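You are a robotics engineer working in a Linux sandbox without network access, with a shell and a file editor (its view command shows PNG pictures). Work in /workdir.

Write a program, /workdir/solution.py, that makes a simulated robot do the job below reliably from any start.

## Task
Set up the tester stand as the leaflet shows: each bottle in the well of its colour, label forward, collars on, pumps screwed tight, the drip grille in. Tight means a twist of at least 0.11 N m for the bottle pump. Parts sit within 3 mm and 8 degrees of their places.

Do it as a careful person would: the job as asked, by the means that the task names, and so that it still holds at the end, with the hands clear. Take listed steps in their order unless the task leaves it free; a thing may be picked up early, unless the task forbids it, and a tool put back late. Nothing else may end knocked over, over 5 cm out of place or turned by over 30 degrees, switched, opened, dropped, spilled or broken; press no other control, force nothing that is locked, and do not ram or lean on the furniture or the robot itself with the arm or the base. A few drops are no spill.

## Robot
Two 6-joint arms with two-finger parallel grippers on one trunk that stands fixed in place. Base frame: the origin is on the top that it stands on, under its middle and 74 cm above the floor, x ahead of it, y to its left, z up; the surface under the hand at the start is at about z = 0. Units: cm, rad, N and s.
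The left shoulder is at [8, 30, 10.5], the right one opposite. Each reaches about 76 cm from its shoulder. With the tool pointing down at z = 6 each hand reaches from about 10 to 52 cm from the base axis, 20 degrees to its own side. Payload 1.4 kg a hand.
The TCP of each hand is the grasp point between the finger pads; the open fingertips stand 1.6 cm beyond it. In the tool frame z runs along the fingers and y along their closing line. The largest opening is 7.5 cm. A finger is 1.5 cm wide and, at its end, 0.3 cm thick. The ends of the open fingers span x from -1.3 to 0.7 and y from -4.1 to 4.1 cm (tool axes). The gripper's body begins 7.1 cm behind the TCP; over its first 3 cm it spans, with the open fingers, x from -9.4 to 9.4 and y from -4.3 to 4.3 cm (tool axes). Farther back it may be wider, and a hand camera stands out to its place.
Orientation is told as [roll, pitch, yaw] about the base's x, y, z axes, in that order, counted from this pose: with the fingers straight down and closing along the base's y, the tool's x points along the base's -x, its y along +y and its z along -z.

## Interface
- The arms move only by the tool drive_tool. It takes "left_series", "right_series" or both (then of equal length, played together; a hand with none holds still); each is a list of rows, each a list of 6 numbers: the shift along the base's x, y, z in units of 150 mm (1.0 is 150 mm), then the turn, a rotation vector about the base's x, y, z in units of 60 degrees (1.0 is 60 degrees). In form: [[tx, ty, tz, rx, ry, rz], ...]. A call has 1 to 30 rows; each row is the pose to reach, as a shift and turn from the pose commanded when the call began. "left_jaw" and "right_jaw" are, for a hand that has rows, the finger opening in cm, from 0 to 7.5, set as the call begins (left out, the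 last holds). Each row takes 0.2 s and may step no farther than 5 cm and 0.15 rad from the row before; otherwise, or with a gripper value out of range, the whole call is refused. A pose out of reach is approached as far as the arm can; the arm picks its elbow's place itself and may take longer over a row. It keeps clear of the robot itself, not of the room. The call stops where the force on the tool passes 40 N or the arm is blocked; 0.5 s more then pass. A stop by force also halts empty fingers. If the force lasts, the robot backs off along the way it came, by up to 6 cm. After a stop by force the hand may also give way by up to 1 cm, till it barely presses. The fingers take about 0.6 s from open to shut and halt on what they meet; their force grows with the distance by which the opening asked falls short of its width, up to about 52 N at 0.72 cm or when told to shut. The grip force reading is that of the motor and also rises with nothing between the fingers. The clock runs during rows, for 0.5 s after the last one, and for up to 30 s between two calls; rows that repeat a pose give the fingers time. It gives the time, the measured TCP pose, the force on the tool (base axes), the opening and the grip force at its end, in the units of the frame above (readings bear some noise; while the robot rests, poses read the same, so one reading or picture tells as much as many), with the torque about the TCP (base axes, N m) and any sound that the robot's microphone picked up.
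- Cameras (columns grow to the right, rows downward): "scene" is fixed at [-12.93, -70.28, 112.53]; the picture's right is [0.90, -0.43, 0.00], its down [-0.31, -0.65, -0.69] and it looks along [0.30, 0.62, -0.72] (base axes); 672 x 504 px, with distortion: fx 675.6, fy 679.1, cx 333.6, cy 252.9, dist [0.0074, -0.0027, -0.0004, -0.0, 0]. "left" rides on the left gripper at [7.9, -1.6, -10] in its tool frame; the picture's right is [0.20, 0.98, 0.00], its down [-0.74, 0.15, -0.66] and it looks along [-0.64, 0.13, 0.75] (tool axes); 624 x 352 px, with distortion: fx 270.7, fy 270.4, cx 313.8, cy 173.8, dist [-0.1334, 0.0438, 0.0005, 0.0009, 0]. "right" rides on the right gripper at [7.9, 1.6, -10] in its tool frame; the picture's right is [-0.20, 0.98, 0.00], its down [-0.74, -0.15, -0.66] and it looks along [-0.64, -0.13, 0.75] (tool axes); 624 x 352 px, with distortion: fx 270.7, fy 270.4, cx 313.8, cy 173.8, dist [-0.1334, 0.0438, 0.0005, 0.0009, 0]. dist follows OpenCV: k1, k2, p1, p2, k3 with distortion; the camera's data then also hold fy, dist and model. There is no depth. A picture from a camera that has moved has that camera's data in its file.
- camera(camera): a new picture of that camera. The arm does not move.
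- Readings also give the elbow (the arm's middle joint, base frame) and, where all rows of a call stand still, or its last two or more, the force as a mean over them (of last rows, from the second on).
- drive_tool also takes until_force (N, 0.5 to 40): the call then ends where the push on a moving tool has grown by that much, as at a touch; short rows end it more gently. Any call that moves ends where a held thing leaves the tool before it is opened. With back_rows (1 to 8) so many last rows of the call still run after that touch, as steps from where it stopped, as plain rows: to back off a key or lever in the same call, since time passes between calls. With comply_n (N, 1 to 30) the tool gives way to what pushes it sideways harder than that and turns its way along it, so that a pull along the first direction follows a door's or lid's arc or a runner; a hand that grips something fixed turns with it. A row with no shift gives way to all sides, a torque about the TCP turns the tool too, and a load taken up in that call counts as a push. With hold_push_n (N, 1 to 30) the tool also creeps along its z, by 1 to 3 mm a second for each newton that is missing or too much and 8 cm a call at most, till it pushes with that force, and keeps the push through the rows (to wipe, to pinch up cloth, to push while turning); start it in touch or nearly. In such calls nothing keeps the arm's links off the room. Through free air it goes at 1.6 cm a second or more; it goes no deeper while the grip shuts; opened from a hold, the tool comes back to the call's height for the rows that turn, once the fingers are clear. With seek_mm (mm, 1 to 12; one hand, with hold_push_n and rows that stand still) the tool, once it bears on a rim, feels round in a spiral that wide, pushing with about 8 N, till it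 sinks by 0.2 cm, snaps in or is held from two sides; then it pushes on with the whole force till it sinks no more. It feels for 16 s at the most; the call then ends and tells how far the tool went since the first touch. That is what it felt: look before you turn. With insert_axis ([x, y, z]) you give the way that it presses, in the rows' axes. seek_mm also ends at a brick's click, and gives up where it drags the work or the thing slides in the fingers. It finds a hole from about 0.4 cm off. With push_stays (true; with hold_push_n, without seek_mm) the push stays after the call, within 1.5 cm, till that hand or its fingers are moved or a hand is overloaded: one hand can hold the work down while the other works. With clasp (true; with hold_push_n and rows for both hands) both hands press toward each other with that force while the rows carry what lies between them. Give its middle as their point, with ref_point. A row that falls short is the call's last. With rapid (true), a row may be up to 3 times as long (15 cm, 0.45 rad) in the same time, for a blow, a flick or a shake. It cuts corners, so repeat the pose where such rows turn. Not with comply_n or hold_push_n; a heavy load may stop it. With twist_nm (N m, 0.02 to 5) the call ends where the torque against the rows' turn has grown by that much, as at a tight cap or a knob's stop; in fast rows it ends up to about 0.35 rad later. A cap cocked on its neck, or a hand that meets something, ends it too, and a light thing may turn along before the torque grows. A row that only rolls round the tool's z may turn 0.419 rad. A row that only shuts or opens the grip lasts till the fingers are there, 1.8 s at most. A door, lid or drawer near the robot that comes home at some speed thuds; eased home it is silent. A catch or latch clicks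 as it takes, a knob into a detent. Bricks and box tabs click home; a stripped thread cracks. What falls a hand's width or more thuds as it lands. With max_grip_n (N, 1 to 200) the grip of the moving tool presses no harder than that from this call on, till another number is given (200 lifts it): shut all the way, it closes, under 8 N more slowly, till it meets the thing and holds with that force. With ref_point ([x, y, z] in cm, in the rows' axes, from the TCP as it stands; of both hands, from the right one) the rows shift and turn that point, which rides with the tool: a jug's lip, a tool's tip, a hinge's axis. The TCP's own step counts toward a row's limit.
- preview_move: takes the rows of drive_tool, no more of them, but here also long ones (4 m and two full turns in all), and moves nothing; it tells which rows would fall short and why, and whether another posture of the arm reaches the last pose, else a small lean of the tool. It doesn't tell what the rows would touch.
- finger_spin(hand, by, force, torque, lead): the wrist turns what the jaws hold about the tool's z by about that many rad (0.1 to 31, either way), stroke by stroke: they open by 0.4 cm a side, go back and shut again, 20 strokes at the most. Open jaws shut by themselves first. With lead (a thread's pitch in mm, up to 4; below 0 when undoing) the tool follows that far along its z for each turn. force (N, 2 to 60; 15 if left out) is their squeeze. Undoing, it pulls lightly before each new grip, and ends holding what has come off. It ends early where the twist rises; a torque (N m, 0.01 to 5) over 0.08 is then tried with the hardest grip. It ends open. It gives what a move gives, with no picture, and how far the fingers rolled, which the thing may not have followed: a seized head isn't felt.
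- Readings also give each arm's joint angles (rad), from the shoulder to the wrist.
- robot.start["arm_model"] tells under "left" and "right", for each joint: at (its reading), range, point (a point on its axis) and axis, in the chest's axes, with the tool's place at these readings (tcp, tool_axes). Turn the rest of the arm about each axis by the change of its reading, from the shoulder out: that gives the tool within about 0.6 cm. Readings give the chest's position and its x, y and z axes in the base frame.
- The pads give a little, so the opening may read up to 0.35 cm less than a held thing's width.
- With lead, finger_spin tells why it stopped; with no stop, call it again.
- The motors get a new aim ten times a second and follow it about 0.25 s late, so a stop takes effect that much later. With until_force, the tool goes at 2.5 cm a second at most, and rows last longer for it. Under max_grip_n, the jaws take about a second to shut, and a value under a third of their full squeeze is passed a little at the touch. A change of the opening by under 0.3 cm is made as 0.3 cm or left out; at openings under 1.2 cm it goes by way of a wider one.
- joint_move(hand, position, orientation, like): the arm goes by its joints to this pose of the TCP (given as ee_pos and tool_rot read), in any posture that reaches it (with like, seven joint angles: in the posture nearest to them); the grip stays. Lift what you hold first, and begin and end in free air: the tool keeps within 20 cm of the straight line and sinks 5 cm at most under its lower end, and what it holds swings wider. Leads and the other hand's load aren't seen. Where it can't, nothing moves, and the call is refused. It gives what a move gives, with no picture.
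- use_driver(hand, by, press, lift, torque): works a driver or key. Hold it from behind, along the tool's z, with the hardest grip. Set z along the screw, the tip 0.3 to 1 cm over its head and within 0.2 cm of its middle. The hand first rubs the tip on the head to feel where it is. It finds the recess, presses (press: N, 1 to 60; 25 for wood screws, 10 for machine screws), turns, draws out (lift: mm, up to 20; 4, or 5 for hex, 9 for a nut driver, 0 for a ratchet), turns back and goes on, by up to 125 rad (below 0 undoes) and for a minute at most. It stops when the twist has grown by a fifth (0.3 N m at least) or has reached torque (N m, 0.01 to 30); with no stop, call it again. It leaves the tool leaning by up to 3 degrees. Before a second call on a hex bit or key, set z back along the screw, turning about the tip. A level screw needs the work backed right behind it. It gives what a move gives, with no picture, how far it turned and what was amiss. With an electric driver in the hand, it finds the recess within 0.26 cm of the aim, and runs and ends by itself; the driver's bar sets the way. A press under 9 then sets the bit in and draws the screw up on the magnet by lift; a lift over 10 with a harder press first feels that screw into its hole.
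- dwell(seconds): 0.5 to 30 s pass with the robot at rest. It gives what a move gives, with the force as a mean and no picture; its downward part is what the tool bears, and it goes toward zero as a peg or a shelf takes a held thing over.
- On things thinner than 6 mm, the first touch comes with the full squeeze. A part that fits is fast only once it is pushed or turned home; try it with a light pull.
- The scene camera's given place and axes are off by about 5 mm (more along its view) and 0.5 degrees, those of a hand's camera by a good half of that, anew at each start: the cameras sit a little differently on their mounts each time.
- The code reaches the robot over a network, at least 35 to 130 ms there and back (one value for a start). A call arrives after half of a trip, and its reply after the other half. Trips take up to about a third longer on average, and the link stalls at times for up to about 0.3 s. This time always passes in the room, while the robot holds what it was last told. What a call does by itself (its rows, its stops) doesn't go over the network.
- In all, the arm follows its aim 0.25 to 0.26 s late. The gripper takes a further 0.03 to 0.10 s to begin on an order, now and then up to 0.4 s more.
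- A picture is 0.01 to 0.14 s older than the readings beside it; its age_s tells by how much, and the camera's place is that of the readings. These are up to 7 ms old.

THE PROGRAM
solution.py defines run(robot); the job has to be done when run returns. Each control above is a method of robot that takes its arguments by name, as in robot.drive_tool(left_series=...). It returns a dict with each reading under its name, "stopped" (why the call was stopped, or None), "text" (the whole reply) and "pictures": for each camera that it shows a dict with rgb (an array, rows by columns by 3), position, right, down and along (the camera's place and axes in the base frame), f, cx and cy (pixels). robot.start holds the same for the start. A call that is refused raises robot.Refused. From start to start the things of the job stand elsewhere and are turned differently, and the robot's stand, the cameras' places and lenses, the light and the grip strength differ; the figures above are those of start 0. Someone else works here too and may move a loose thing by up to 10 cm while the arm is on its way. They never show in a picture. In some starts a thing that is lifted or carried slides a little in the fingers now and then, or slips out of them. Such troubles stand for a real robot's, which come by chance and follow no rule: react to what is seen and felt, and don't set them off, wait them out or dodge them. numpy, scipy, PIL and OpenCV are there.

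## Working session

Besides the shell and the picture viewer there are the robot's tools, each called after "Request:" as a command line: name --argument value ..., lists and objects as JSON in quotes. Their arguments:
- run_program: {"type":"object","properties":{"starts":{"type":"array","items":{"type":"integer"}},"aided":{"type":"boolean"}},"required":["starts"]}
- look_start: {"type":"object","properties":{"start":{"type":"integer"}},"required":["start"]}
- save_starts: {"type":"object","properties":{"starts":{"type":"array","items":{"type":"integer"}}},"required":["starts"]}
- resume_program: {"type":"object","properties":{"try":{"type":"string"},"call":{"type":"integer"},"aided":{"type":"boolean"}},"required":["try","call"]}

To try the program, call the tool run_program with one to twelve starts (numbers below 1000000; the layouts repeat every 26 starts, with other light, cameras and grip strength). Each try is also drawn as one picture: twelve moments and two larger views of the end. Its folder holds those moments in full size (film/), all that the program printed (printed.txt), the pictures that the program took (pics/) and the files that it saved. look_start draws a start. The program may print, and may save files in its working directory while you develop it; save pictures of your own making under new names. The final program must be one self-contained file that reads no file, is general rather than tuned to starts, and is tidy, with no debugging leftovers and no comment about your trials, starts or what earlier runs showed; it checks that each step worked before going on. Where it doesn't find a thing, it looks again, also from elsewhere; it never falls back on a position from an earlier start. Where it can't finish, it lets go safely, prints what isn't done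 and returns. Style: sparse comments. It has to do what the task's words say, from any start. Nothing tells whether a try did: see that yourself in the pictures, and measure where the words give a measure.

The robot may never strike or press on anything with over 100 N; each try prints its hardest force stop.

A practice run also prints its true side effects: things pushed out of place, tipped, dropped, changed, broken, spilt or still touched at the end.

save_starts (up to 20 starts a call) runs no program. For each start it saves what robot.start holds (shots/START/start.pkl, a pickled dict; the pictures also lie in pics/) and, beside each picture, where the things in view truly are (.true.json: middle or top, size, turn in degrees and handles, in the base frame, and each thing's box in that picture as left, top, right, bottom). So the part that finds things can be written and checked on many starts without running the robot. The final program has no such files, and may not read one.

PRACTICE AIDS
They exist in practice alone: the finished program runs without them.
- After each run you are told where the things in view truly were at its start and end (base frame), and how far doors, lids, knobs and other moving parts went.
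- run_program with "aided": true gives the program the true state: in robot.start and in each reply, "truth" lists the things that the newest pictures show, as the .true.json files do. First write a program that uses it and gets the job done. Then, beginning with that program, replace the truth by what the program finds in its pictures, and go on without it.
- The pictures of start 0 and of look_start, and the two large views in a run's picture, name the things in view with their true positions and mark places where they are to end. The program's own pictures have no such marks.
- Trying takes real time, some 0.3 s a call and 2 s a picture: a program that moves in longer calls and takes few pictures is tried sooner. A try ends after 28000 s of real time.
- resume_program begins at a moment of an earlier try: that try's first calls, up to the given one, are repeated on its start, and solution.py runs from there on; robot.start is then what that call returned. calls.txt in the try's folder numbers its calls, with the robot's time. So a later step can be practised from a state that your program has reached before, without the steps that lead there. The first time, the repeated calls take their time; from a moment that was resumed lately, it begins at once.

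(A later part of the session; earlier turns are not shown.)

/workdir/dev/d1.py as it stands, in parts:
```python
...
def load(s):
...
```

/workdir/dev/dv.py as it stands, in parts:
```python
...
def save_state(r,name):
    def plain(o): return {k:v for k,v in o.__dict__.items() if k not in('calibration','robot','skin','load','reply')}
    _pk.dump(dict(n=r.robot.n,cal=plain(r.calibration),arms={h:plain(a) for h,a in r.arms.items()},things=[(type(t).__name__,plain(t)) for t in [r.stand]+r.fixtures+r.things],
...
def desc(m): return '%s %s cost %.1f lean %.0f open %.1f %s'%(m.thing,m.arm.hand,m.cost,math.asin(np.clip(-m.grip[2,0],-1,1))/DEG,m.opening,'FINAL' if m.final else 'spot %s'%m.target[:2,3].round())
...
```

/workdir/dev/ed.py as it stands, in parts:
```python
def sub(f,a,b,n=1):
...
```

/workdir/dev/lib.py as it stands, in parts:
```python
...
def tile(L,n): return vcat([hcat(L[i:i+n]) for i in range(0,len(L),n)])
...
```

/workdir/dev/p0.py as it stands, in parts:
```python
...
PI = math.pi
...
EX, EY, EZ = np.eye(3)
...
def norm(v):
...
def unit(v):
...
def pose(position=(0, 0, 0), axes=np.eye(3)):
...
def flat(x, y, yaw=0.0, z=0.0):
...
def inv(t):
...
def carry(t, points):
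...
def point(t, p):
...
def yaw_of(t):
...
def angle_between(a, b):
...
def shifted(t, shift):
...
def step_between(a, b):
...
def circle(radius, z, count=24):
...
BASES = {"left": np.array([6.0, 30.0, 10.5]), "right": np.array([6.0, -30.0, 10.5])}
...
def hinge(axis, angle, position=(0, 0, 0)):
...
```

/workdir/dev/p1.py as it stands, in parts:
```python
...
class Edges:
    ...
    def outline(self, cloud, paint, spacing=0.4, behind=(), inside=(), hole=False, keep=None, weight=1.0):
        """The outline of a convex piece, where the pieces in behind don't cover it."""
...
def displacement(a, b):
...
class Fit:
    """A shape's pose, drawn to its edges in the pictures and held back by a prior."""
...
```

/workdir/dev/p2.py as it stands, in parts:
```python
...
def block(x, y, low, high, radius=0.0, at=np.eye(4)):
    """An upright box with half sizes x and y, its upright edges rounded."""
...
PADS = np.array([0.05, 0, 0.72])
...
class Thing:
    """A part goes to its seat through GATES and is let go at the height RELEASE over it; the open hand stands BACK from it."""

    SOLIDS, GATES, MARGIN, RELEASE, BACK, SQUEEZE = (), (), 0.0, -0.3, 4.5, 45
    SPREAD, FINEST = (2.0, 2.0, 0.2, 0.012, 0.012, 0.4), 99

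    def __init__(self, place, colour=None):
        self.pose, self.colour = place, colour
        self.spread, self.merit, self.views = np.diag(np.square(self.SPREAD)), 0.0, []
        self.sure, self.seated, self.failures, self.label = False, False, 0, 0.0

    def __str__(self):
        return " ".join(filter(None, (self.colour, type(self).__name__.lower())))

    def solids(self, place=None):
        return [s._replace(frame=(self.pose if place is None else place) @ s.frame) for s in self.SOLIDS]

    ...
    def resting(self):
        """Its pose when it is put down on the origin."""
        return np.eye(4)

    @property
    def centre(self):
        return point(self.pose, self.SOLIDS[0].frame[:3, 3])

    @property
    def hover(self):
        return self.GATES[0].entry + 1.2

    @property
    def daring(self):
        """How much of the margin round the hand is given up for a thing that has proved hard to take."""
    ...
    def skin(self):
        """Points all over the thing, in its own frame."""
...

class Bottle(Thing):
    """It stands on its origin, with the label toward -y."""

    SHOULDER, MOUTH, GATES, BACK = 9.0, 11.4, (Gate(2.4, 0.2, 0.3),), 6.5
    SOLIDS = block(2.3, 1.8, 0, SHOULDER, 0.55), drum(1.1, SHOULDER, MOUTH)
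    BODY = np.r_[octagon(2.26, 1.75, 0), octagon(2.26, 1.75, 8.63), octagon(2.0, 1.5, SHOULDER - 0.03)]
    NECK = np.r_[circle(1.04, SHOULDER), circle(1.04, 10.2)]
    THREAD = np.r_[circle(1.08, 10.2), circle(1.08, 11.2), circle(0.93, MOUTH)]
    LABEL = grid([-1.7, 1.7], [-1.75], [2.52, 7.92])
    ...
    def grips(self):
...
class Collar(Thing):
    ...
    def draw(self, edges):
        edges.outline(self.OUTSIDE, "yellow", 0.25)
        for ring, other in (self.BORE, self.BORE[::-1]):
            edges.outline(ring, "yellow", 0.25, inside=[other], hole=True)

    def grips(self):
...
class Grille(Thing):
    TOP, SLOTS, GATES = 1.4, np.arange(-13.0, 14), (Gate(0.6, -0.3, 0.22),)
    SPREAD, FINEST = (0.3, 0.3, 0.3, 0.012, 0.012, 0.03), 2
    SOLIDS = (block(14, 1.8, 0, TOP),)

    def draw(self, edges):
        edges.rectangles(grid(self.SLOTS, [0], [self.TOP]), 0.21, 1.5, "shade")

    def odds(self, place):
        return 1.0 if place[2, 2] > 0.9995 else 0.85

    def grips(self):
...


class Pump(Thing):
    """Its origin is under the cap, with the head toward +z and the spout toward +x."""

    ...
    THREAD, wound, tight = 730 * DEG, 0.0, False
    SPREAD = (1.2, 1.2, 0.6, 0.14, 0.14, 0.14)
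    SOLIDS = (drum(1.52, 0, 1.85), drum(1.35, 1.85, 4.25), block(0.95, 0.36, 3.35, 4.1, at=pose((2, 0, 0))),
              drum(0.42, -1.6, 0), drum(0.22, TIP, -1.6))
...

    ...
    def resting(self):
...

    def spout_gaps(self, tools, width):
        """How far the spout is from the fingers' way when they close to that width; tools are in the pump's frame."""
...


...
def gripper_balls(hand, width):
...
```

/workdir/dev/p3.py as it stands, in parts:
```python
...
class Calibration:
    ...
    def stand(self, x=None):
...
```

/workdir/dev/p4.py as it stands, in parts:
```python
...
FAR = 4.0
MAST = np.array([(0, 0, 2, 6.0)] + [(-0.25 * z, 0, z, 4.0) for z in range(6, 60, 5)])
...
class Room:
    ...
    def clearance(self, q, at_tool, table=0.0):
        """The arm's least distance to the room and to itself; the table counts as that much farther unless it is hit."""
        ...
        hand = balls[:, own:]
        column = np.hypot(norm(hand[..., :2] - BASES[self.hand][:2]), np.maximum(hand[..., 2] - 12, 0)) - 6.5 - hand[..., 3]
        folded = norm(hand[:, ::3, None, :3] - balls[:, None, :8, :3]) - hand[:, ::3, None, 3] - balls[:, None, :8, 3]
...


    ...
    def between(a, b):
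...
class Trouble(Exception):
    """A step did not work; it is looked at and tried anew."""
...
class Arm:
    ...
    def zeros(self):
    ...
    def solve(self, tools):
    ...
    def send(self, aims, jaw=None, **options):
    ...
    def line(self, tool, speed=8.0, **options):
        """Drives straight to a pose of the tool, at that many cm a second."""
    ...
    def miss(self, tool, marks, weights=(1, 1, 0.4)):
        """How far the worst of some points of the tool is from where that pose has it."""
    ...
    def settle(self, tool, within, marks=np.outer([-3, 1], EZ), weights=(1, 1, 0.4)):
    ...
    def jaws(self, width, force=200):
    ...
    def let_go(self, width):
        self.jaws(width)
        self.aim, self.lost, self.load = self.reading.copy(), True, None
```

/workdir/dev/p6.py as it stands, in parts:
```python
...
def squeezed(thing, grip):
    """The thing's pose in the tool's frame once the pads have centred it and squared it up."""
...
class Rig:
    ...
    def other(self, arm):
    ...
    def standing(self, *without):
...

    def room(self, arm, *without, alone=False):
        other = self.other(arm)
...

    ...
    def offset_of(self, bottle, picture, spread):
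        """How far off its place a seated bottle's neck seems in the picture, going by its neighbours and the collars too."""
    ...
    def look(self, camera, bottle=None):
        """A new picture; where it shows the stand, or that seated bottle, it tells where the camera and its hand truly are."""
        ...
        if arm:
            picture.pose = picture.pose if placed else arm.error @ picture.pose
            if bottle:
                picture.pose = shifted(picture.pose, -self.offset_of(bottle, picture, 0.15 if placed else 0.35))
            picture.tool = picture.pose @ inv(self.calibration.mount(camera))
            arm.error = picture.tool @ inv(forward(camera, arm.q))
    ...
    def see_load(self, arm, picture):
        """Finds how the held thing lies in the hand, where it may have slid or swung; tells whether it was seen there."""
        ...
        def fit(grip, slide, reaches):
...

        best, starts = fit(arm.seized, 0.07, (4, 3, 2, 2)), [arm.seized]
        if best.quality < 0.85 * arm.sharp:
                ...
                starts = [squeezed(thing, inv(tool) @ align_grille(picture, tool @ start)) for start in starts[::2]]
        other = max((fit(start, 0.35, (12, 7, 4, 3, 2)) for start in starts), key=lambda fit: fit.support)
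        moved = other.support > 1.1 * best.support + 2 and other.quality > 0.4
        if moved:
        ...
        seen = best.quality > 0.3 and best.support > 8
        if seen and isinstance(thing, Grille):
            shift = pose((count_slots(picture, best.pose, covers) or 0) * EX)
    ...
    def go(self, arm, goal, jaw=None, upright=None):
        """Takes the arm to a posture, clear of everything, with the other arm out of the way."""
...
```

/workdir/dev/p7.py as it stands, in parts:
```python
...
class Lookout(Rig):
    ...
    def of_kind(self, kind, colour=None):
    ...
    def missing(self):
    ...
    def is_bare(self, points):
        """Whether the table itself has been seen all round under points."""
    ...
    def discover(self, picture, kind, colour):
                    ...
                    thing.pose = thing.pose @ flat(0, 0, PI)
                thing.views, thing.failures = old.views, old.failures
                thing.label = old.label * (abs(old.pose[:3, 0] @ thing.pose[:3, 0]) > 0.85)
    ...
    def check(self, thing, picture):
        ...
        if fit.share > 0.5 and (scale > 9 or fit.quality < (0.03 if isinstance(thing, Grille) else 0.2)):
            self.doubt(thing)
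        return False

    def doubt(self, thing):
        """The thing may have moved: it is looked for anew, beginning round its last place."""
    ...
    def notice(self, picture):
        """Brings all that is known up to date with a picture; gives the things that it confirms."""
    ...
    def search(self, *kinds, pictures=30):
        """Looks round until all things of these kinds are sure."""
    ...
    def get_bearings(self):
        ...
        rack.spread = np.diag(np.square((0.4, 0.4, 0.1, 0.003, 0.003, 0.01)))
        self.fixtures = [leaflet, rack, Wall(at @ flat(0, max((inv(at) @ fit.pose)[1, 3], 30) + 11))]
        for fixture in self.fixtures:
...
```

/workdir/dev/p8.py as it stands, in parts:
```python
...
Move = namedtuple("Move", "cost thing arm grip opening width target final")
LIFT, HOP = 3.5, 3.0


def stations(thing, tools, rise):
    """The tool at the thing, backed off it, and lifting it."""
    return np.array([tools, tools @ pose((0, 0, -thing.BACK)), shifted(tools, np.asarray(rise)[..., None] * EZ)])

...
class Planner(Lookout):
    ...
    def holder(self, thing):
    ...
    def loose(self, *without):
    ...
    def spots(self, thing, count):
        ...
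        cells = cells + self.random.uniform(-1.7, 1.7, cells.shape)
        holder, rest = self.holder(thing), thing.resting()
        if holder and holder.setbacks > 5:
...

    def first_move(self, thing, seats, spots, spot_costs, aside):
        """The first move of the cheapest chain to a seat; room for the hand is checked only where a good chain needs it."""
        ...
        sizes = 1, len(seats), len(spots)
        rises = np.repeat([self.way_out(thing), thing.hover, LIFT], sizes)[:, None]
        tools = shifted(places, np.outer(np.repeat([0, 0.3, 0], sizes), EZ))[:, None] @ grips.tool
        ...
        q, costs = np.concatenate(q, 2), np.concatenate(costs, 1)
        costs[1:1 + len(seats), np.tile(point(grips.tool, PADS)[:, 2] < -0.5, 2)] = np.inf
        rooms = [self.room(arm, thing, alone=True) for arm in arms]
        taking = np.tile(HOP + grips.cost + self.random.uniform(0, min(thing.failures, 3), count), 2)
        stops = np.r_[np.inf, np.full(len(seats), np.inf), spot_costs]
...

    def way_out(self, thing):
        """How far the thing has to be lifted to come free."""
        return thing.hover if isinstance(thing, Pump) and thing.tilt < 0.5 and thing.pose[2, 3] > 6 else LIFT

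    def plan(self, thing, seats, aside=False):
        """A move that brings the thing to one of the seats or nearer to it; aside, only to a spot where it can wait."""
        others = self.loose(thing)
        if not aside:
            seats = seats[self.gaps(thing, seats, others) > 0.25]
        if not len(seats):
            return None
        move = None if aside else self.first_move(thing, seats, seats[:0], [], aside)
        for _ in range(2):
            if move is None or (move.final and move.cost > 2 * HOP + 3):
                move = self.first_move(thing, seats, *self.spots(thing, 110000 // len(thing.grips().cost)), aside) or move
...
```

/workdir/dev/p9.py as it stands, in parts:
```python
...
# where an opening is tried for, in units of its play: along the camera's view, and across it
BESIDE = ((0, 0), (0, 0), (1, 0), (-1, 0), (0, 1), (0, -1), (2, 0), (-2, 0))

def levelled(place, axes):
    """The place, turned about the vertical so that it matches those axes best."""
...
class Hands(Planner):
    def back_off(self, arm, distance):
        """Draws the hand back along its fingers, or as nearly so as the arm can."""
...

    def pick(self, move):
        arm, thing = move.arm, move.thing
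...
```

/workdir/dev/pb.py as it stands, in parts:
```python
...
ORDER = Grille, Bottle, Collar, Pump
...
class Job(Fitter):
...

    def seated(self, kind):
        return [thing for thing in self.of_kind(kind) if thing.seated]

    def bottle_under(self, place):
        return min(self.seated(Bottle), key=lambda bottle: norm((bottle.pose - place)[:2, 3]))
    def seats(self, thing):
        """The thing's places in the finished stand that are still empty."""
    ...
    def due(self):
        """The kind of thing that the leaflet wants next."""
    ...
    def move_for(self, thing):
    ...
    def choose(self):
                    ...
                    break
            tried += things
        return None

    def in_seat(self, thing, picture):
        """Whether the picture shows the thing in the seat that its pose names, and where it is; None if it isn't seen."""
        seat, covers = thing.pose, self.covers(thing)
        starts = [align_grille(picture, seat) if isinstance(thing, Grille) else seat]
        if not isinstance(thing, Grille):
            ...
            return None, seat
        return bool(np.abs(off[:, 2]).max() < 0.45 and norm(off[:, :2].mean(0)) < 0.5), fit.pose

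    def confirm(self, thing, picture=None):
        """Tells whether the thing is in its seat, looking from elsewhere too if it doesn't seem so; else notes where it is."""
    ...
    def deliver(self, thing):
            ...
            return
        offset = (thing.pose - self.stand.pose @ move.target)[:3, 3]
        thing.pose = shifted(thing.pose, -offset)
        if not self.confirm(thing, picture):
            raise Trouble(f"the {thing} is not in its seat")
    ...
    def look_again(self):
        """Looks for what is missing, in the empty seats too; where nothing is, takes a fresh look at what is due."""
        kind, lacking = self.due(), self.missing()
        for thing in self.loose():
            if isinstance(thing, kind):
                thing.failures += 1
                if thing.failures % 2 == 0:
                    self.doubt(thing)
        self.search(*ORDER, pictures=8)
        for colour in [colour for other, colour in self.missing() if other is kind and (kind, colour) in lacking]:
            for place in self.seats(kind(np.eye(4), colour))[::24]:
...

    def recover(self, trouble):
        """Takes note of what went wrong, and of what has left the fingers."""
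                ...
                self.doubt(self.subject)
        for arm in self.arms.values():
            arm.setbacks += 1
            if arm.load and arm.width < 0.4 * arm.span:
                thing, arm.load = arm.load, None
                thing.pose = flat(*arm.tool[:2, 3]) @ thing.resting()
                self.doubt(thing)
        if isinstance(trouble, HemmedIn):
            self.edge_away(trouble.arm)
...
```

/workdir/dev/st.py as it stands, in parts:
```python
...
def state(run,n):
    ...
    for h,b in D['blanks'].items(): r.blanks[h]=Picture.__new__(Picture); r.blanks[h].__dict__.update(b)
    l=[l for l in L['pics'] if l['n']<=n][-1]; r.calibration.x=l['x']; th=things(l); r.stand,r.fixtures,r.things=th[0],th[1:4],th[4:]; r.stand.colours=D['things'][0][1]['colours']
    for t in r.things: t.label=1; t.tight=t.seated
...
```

```bash
cd /workdir/dev; python - <<'E'
from ed import *
# --- things
sub('p2.py','''edges.outline(self.OUTSIDE, "yellow", 0.25)''','''edges.outline(self.OUTSIDE, "any yellow", 0.25)''')
sub('p2.py','''edges.outline(ring, "yellow", 0.25''','''edges.outline(ring, "any yellow", 0.25''')
sub('p2.py','''    """A part goes to its seat through GATES and is let go at the height RELEASE over it; the open hand stands BACK from it."""

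    SOLIDS, GATES, MARGIN, RELEASE, BACK, SQUEEZE = (), (), 0.0, -0.3, 4.5, 45
    SPREAD, FINEST = (2.0, 2.0, 0.2, 0.012, 0.012, 0.4), 99
''','''    """A part goes to its seat through GATES and is let go at the height RELEASE over it; the open hand stands BACK from it.

    It counts as seated if it then seems no more than ASTRAY beside its seat and PROUD above it.
    """

    SOLIDS, GATES, MARGIN, RELEASE, BACK, SQUEEZE = (), (), 0.0, -0.3, 4.5, 45
    SPREAD, FINEST, ASTRAY, PROUD = (2.0, 2.0, 0.2, 0.012, 0.012, 0.4), 99, 0.5, 0.45
''')
sub('p2.py','''        self.sure, self.seated, self.failures, self.label = False, False, 0, 0.0
''','''        self.sure, self.seated, self.failures, self.label, self.tried = False, False, 0, 0.0, []
''')
sub('p2.py','''        return np.eye(4)

    @property
    def centre''','''        return np.eye(4)

    def laid_down(self):
        """Its pose when it is put down on the origin just as it is tilted."""
        return pose(-(self.skin @ self.pose[2, :3]).min() * EZ, self.pose[:3, :3])

    def seat_costs(self, tools):
        """How unfit each grip is for putting the thing in its seat."""
        return np.zeros(len(tools))

    @property
    def centre''')
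sub('p2.py','''class Bottle(Thing):''','''class Cartons(Thing):
    """The back corner of the table, where stock is kept."""

    BESIDE_STAND = flat(-55, 33.5)
    SOLIDS, MARGIN = (block(16, 7, 0, 9.5),), 1.0


class Bottle(Thing):''')
sub('p2.py','''    SPREAD, FINEST = (0.3, 0.3, 0.3, 0.012, 0.012, 0.03), 2
''','''    SPREAD, FINEST, PROUD = (0.3, 0.3, 0.3, 0.012, 0.012, 0.03), 2, 0.33
''')
sub('p2.py','''    SPREAD = (1.2, 1.2, 0.6, 0.14, 0.14, 0.14)
''','''    SPREAD, ASTRAY, PROUD = (1.2, 1.2, 0.6, 0.14, 0.14, 0.14), 1.1, 1.4
''')
sub('p2.py','''    def spout_gaps(self''','''    def seat_costs(self, tools):
        """Held by its tube it can't be put in, and seen end on only badly."""
        return np.where(point(tools, PADS)[:, 2] < -0.5, np.inf, 8.0 * (np.abs(tools[:, 2, 2]) > 0.47))

    def spout_gaps(self''')
# --- arm
sub('p4.py','''np.maximum(hand[..., 2] - 12, 0)) - 6.5 - hand[..., 3]''','''np.maximum(hand[..., 2] - 12, 0)) - 7.3 - hand[..., 3]''')
sub('p4.py','''        self.jaws(width)
        self.aim, self.lost, self.load = self.reading.copy(), True, None''','''        self.load = None
        if self.send([self.aim], width, max_grip_n=200):
            self.jaws(width)
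        self.aim, self.lost = self.reading.copy(), True''')
# --- rig
sub('p6.py','''            picture.pose = picture.pose if placed else arm.error @ picture.pose
            if bottle:
                picture.pose = shifted(picture.pose, -self.offset_of(bottle, picture, 0.15 if placed else 0.35))
''','''            reckoned = picture.pose[:3, 3]
            picture.pose = picture.pose if placed else arm.error @ picture.pose
            if bottle:
                drift = picture.pose[:3, 3] - self.offset_of(bottle, picture, 0.15 if placed else 0.35) - reckoned
                picture.pose = pose(reckoned + unit(drift) * min(norm(drift), 0.8), picture.pose[:3, :3])
''')
sub('p6.py','''        best, starts = fit(arm.seized, 0.07''','''        def worth(fit):
            """A pump that is tilted toward the camera looks much like one that is tilted away."""
            return fit.support - 50 * isinstance(thing, Pump) * angle_between(fit.pose[:3, 2], (tool @ arm.seized)[:3, 2])

        best, starts = fit(arm.seized, 0.07''')
sub('p6.py','''for start in starts), key=lambda fit: fit.support)
        moved = other.support > 1.1''','''for start in starts), key=worth)
        moved = worth(other) > 1.1''')
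sub('p6.py','''        if seen and isinstance(thing, Grille):''','''        if seen and moved and isinstance(thing, Grille):''')
sub('p6.py','''    def room(self, arm, *without, alone=False):''','''    def seated(self, kind):
        return [thing for thing in self.things if isinstance(thing, kind) and thing.seated]

    def room(self, arm, *without, alone=False):''')
sub('pb.py','''    def seated(self, kind):
        return [thing for thing in self.of_kind(kind) if thing.seated]

''','')
sub('p7.py','''max((inv(at) @ fit.pose)[1, 3], 30) + 11))]''','''max((inv(at) @ fit.pose)[1, 3], 30) + 11)), Cartons(at @ Cartons.BESIDE_STAND)]''')
sub('p7.py','''thing.views, thing.failures = old.views, old.failures''','''thing.views, thing.failures, thing.tried = old.views, old.failures, old.tried''')
# --- planner
sub('p8.py','''LIFT, HOP = 3.5, 3.0
''','''LIFT, HOP = 3.5 * EZ, 3.0
# things are put down only well within the table's edges: this part of it, in the stand's frame
WORKPLACE = np.array([(-48, -31), (46, 24)])
''')
sub('p8.py','''shifted(tools, np.asarray(rise)[..., None] * EZ)])''','''shifted(tools, rise)])''')
between('p8.py','''        holder, rest = self.holder(thing), thing.resting()''','''    def first_move''','''        holder, rests = self.holder(thing), np.array([thing.resting(), thing.laid_down()])
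        as_it_is = 1.0 if holder and holder.setbacks > 5 else 0.5 * (isinstance(thing, Bottle) and thing.tilt > 1.2)
        rests = rests[(self.random.random(len(cells)) < as_it_is).astype(int)]
        places = hinge(2, self.random.uniform(-PI, PI, len(cells)), cells * (1, 1, 0)) @ rests
        points = carry(places, thing.skin[::1 + len(thing.skin) // 16])
        local = carry(inv(self.stand.pose), points)[..., :2]
        out = np.array([norm(points[..., :2] - base[:2]) for base in (*BASES.values(), MAST[0])])
        reaches = out[:2].mean(2).min(0)
        keep = np.flatnonzero(self.is_bare(points).all(1) & (out.min((0, 2)) > 11) & (reaches < 54)
                              & ((local > WORKPLACE[0]) & (local < WORKPLACE[1])).all((1, 2)))[:3 * count]
        gaps = self.gaps(thing, places[keep], self.standing(thing))
        costs = 0.8 * (FAR - gaps) + 0.15 * np.maximum(reaches[keep] - 42, 0)
        if holder and holder.setbacks > 2:
            costs += 0.2 * norm(places[keep, :2, 3] - holder.tool[:2, 3])
        return places[keep][gaps > 1.2][:count], costs[gaps > 1.2][:count]

''')
sub('p8.py','''np.repeat([self.way_out(thing), thing.hover, LIFT], sizes)[:, None]''','''np.repeat([self.way_out(thing), thing.hover * EZ, LIFT], sizes, 0)[:, None]''')
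sub('p8.py','''        costs[1:1 + len(seats), np.tile(point(grips.tool, PADS)[:, 2] < -0.5, 2)] = np.inf
''','''        costs[1:1 + len(seats)] += np.tile(thing.seat_costs(grips.tool), 2)
        for arm, tool in thing.tried:
            costs[0].reshape(2, -1)[arms.index(arm)] += 4 * np.exp(-(norm(displacement(tool, tools[0]) / np.repeat([3, 0.4], 3))) ** 2)
''')
sub('p8.py','''        taking = np.tile(HOP + grips.cost + self.random.uniform(0, min(thing.failures, 3), count), 2)''','''        taking = np.tile(HOP + grips.cost, 2)''')
between('p8.py','''    def way_out''','''    def plan''','''    def way_out(self, thing):
        """The shift that brings the thing free: upward, or sideways from under the rack."""
        if isinstance(thing, Pump) and thing.tilt < 0.5 and thing.pose[2, 3] > 6:
            return thing.hover * EZ
        if self.gaps(thing, shifted(thing.pose, LIFT)[None], self.fixtures)[0] > -0.7:
            return LIFT
        shifts = np.concatenate([circle(radius, 0.5, 24) for radius in range(2, 12)])
        places = shifted(thing.pose, shifts)
        gaps = np.minimum(self.gaps(thing, places, self.fixtures), 0.7) + np.minimum(self.gaps(thing, places, self.standing(thing)), 0)
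        return shifts[np.argmax(gaps - 0.1 * norm(shifts))]

''')
sub('p8.py','''(move.final and move.cost > 2 * HOP + 3)''','''(move.final and move.cost > (6 if self.holder(thing) else 6 + HOP))''')
# --- hands
sub('p9.py','''BESIDE = ((0, 0), (0, 0), (1, 0), (-1, 0), (0, 1), (0, -1), (2, 0), (-2, 0))''','''BESIDE = ((0, 0), (0, 0), (-1, 0), (1, 0), (-2, 0), (2, 0), (0, 1), (0, -1))''')
between('p9.py','''    def pick(self, move):''',None,'''    def watch(self, arm, picture):
        """Makes sure that the load still lies in the hand as it did; a pump that doesn't is to be put down and taken anew."""
        grip = arm.grip
        self.see_load(arm, picture)
        slid = step_between(grip, arm.grip)
        if norm(slid[:3]) > 0.8 or norm(slid[3:5]) > 0.15 or abs(slid[5]) > 0.3:
            arm.setbacks += 2 * (isinstance(arm.load, Pump) and norm(slid[3:5]) > 0.2)
            raise Trouble(f"the {arm.load} has slid in the fingers")

    def has_risen(self, bottle, picture, rise):
        """Whether a seated bottle and its collar are rather seen that much above their seats."""
        parts = [part for part in self.seated((Bottle, Collar)) if norm((part.pose - bottle.pose)[:2, 3]) < 2]
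        still, risen = (sum(Fit(part.draw, shifted(part.pose, up * EZ), [picture], (0.25, 0.25, 0.15, 0.03, 0.03, 0.02), (6, 4, 2),
                                covers=self.covers(*parts)).support for part in parts) for up in (0, rise))
        return risen > 1.2 * still + 5

    def withdraw(self, arm, shift):
        """Tells whether the load came away by that shift; a pump that has caught in its thread is lowered again."""
        for bottle in self.seated(Bottle):
            if isinstance(arm.load, Pump) and norm((arm.tool @ arm.grip)[:3, 3] - point(bottle.pose, Pump.REST * EZ)) < 1.2:
                arm.line(shifted(arm.tool, 1.3 * EZ), 4)
                if self.has_risen(bottle, self.look(arm.hand), 1.3):
                    arm.line(shifted(arm.tool, -1.5 * EZ), 3, free=False)
                    return False
                shift = np.maximum(shift[2] - 1.3, 0) * EZ
        arm.line(shifted(arm.tool, shift), 6)
        return True

    def approach(self, move):
        """Brings the open fingers round the thing, looking at it twice on the way."""
        arm, thing = move.arm, move.thing
        self.go(arm, arm.solve(stations(thing, thing.pose @ move.grip, LIFT)[1])[0], move.opening)
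        for back in (1.8, 0):
            planned = thing.pose
            if thing not in self.notice(self.look(arm.hand)) and not (thing.sure and (thing.failures > 1 or not back)):
                raise Trouble(f"the {thing} is not seen where it was")
            room, tool = self.room(arm, thing), thing.pose @ move.grip
            room.ground = self.level(thing) - 0.2
            q = arm.solve(inv(arm.error) @ tool[None])[0]
            if thing.pose[:3, 0] @ planned[:3, 0] < 0.9 and not isinstance(thing, Collar):
                raise Trouble(f"the {thing} lies otherwise than it seemed")
            if arm.solve(tool)[1] < 0.01 or room.clearance(q, gripper_balls(arm.hand, move.opening), 1)[0] < -0.05 - thing.daring:
                raise Trouble(f"the {thing} can't be taken as planned")
            arm.line(tool @ pose((0, 0, -back)), 6)
        arm.settle(tool, 0.25, weights=(1, 1, 1.5))
        if norm(point(arm.tool, PADS) - point(tool, PADS)) > 0.7:
            self.back_off(arm, thing.BACK)
            raise Trouble(f"the {arm.hand} hand doesn't get to the {thing}")

    def release(self, arm, opening):
        back = arm.load.BACK
        arm.let_go(opening)
        self.back_off(arm, back)

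    def pick(self, move):
        arm, thing = move.arm, move.thing
        thing.tried.append((arm, thing.pose @ move.grip))
        self.approach(move)
        grip = inv(arm.tool) @ thing.pose
        arm.jaws(0, thing.SQUEEZE)
        arm.load, arm.grip, arm.span, arm.sharp, arm.setbacks = thing, squeezed(thing, grip), arm.width, 0.8, 0
        arm.seized = arm.grip
        if not max(move.width - 0.45, 0.12) < arm.span < move.width + 0.45:
            self.release(arm, move.opening)
            self.doubt(thing)
            raise Trouble(f"the fingers closed to {arm.span:.1f} cm on the {thing}")
        if self.withdraw(arm, self.way_out(thing)):
            self.watch(arm, self.look(arm.hand))
        else:
            thing.seated = True
            self.release(arm, move.opening)

    def height(self, arm, seat):
        return (arm.tool @ arm.grip - seat)[2, 3]

    def hover(self, arm, target, bottle, height, within):
        """Holds the load that high over its target, as the hand's camera sees both; gives the target in the base frame."""
        thing = arm.load
        on_neck = isinstance(thing, Pump) and height < 4
        lowest = circle(1.2, 0, 4) if bottle and height < 4 else thing.skin[thing.skin[:, 2] < thing.skin[:, 2].min() + 0.01]
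        for k in range(4):
            picture = self.look(arm.hand, bottle)
            if not on_neck:
                self.watch(arm, picture)
            seat = levelled(self.stand.pose @ target, arm.tool @ arm.grip) if bottle else self.stand.pose @ target
            tool, marks = shifted(seat, height * EZ) @ inv(arm.grip), carry(arm.grip, np.r_[lowest, [4 * EZ]])
            if arm.miss(tool, marks) < within * (1 + 0.25 * k):
                break
            arm.settle(tool, 0.7 * within, marks)
        return seat

    def sink(self, arm, seat, height):
        """Lowers the load step by step, with a light push where it sticks; tells whether it got there."""
        start = self.height(arm, seat)
        for level in np.linspace(start, height, 2 + int(max(start - height, 0) / 1.5))[1:]:
            for push in (0, 0.6):
                arm.line(shifted(seat, (level - push) * EZ) @ inv(arm.grip), 3, free=False)
                behind = self.height(arm, seat) - max(level, 0)
                if not 0.35 < behind < 0.95:
                    break
            if behind > 0.42:
                return False
        return True

    def pass_gate(self, arm, target, bottle, gate):
        """Takes the load through one opening; where it is held up, lifts it and tries beside."""
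        along = unit(-arm.tool[:3, 0] * (1, 1, 0) + arm.tool[:3, 2] * (1, 1, 0)) @ self.stand.pose[:3, :3]
        seat = levelled(self.stand.pose @ target, arm.tool @ arm.grip) if bottle else self.stand.pose @ target
        for ahead, across in BESIDE:
            arm.line(shifted(seat, (gate.entry + 0.5) * EZ) @ inv(arm.grip), 4)
            offset = gate.play * (ahead * along + across * np.cross(EZ, along))
            seat = self.hover(arm, shifted(target, offset), bottle, gate.entry + 0.4, 0.5 * gate.play)
            if self.sink(arm, seat, gate.inside) or not self.withdraw(arm, (gate.entry + 0.5 - self.height(arm, seat)) * EZ):
                return seat
        arm.setbacks += 2
        raise Trouble(f"the {arm.load} doesn't go in")

    def insert(self, arm, target, bottle):
        """Takes the load to its seat, or else straight out again."""
        thing, seat = arm.load, self.stand.pose @ target
        try:
            for gate in thing.GATES:
                seat = self.pass_gate(arm, target, bottle, gate)
            if gate.inside > thing.RELEASE + 0.2:
                self.sink(arm, seat, thing.RELEASE)
        except Trouble:
            if self.withdraw(arm, max(thing.hover - self.height(arm, seat), 0) * EZ):
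                raise
        return levelled(self.stand.pose @ target, arm.tool @ arm.grip) if bottle else self.stand.pose @ target

    def put(self, move, bottle):
        """Brings the load to the move's target, a seat or a spot on the table, and lets it go there."""
        arm, thing = move.arm, move.thing
        above = shifted(self.stand.pose @ move.target, thing.hover * EZ if move.final else LIFT)
        tilt = max(thing.tilt, angle_between(above[:3, 2], EZ), 0.2) + 0.3
        self.go(arm, arm.solve(above @ inv(arm.grip))[0], upright=(arm.grip[:3, 2], tilt) if isinstance(thing, Bottle) else None)
        picture = self.look(arm.hand, bottle)
        self.watch(arm, picture)
        if move.final:
            place = self.insert(arm, move.target, bottle)
        else:
            self.notice(picture)
            place = self.stand.pose @ move.target
            if self.gaps(thing, place[None], self.standing())[0] < 0.5:
                raise Trouble(f"the spot for the {thing} is taken")
            self.sink(arm, place, -0.7)
            arm.line(shifted(arm.tool, 0.1 * EZ), 3, free=False)
        thing.pose, thing.spread, thing.tried = place, np.diag(np.square(thing.SPREAD)) / 8, []
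        self.release(arm, move.opening)
        return self.look(arm.hand, bottle)
''')
# --- job
sub('pb.py','''np.abs(off[:, 2]).max() < 0.45 and norm(off[:, :2].mean(0)) < 0.5)''','''np.abs(off[:, 2]).max() < thing.PROUD and norm(off[:, :2].mean(0)) < thing.ASTRAY)''')
sub('pb.py','''        offset = (thing.pose - self.stand.pose @ move.target)[:3, 3]
        thing.pose = shifted(thing.pose, -offset)
        if not self.confirm(thing, picture):''','''        elif not self.confirm(thing, picture):''')
sub('pb.py','''                self.doubt(thing)
            return
        elif''','''                self.doubt(thing)
        elif''')
sub('pb.py','''            tried += things
        return None
''','''            tried += things
        for thing in tried:
            thing.failures += 1
            if thing.failures % 3 == 0:
                self.doubt(thing)
        return None
''')
sub('pb.py','''        """Looks for what is missing, in the empty seats too; where nothing is, takes a fresh look at what is due."""
        kind, lacking = self.due(), self.missing()
        for thing in self.loose():
            if isinstance(thing, kind):
                thing.failures += 1
                if thing.failures % 2 == 0:
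                    self.doubt(thing)
        self.search(*ORDER, pictures=8)
        for colour in [colour for other, colour in self.missing() if other is kind and (kind, colour) in lacking]:''','''        """Looks for what is missing, in the empty seats too."""
        kind = self.due()
        self.search(*ORDER, pictures=8)
        for colour in [colour for other, colour in self.missing() if other is kind]:''')
between('pb.py','''        for arm in self.arms.values():
            arm.setbacks += 1''','''        if isinstance(trouble, HemmedIn)''','''        for arm in self.arms.values():
            arm.setbacks += 1
            if arm.load and abs(arm.width - arm.span) > min(0.25, 0.5 * arm.span):
                self.regain(arm)
''')
sub('pb.py','''    def recover(self''','''    def regain(self, arm):
        """The load has slipped: what still hangs in the fingers is to be put down near by, what is gone is to be looked for."""
        thing, pads = arm.load, point(arm.tool, PADS)
        if arm.width < 0.6 or (isinstance(thing, Bottle) and pads[2] < Bottle.MOUTH + 1):
            thing.pose = flat(*pads[:2]) @ thing.resting()
            self.doubt(thing)
            return self.release(arm, 7.5)
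        if isinstance(thing, Bottle) and arm.width < 2.5:
            arm.grip = arm.seized = inv(arm.tool) @ flat(*pads[:2], yaw_of(arm.tool @ arm.grip), pads[2] - 10.6)
        arm.span, arm.sharp, arm.setbacks = arm.width, 1.0, arm.setbacks + 3
        self.see_load(arm, self.look(arm.hand))

    def recover(self''')
# --- dev tools
sub('st.py','''r.stand,r.fixtures,r.things=th[0],th[1:4],th[4:]''','''r.stand,r.fixtures,r.things=th[0],th[1:4]+[Cartons(th[0].pose@Cartons.BESIDE_STAND)],[t for t in th[4:] if not isinstance(t,Cartons)]''')
sub('dv.py','''('calibration','robot','skin','load','reply')''','''('calibration','robot','skin','load','reply','tried')''')
E
sed -n '/def deliver/,/def undone/p' pb.py; python st.py 019_start10 350 | tail -12; python - <<'E'
from st import *
r,d,L,l=state('019_start10',350)
for t in r.things:
    if t.colour=='pink': t.sure=True; t0=time.time(); m=r.move_for(t); print(desc(m), m and m.target[:3,2], time.time()-t0)
r,d,L,l=state('019_start8',637)
for t in r.loose():
    print(t,r.way_out(t)); t.failures=1; print(desc(r.move_for(t)))
E
```

```text
    def deliver(self, thing):
        move = self.move_for(thing) if self.holder(thing).setbacks < 3 else None
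        move = move or self.plan(thing, self.seats(thing), aside=True)
        if not move:
            raise Trouble(f"there is no place for the {thing} as it is held")
        bottle = self.bottle_under(self.stand.pose @ move.target) if move.final and isinstance(thing, (Collar, Pump)) else None
        picture = self.put(move, bottle)
        if not move.final:
            if thing not in self.notice(picture) or (isinstance(thing, Bottle) and thing.label < LEGIBLE):
                self.doubt(thing)
        elif not self.confirm(thing, picture):
            raise Trouble(f"the {thing} is not in its seat")

    def undone(self):
None None 0.7250173091888428
pump [4.  0.  0.5]
pump right cost 23.4 lean -85 open 2.2 spot [  0. -18.]
```

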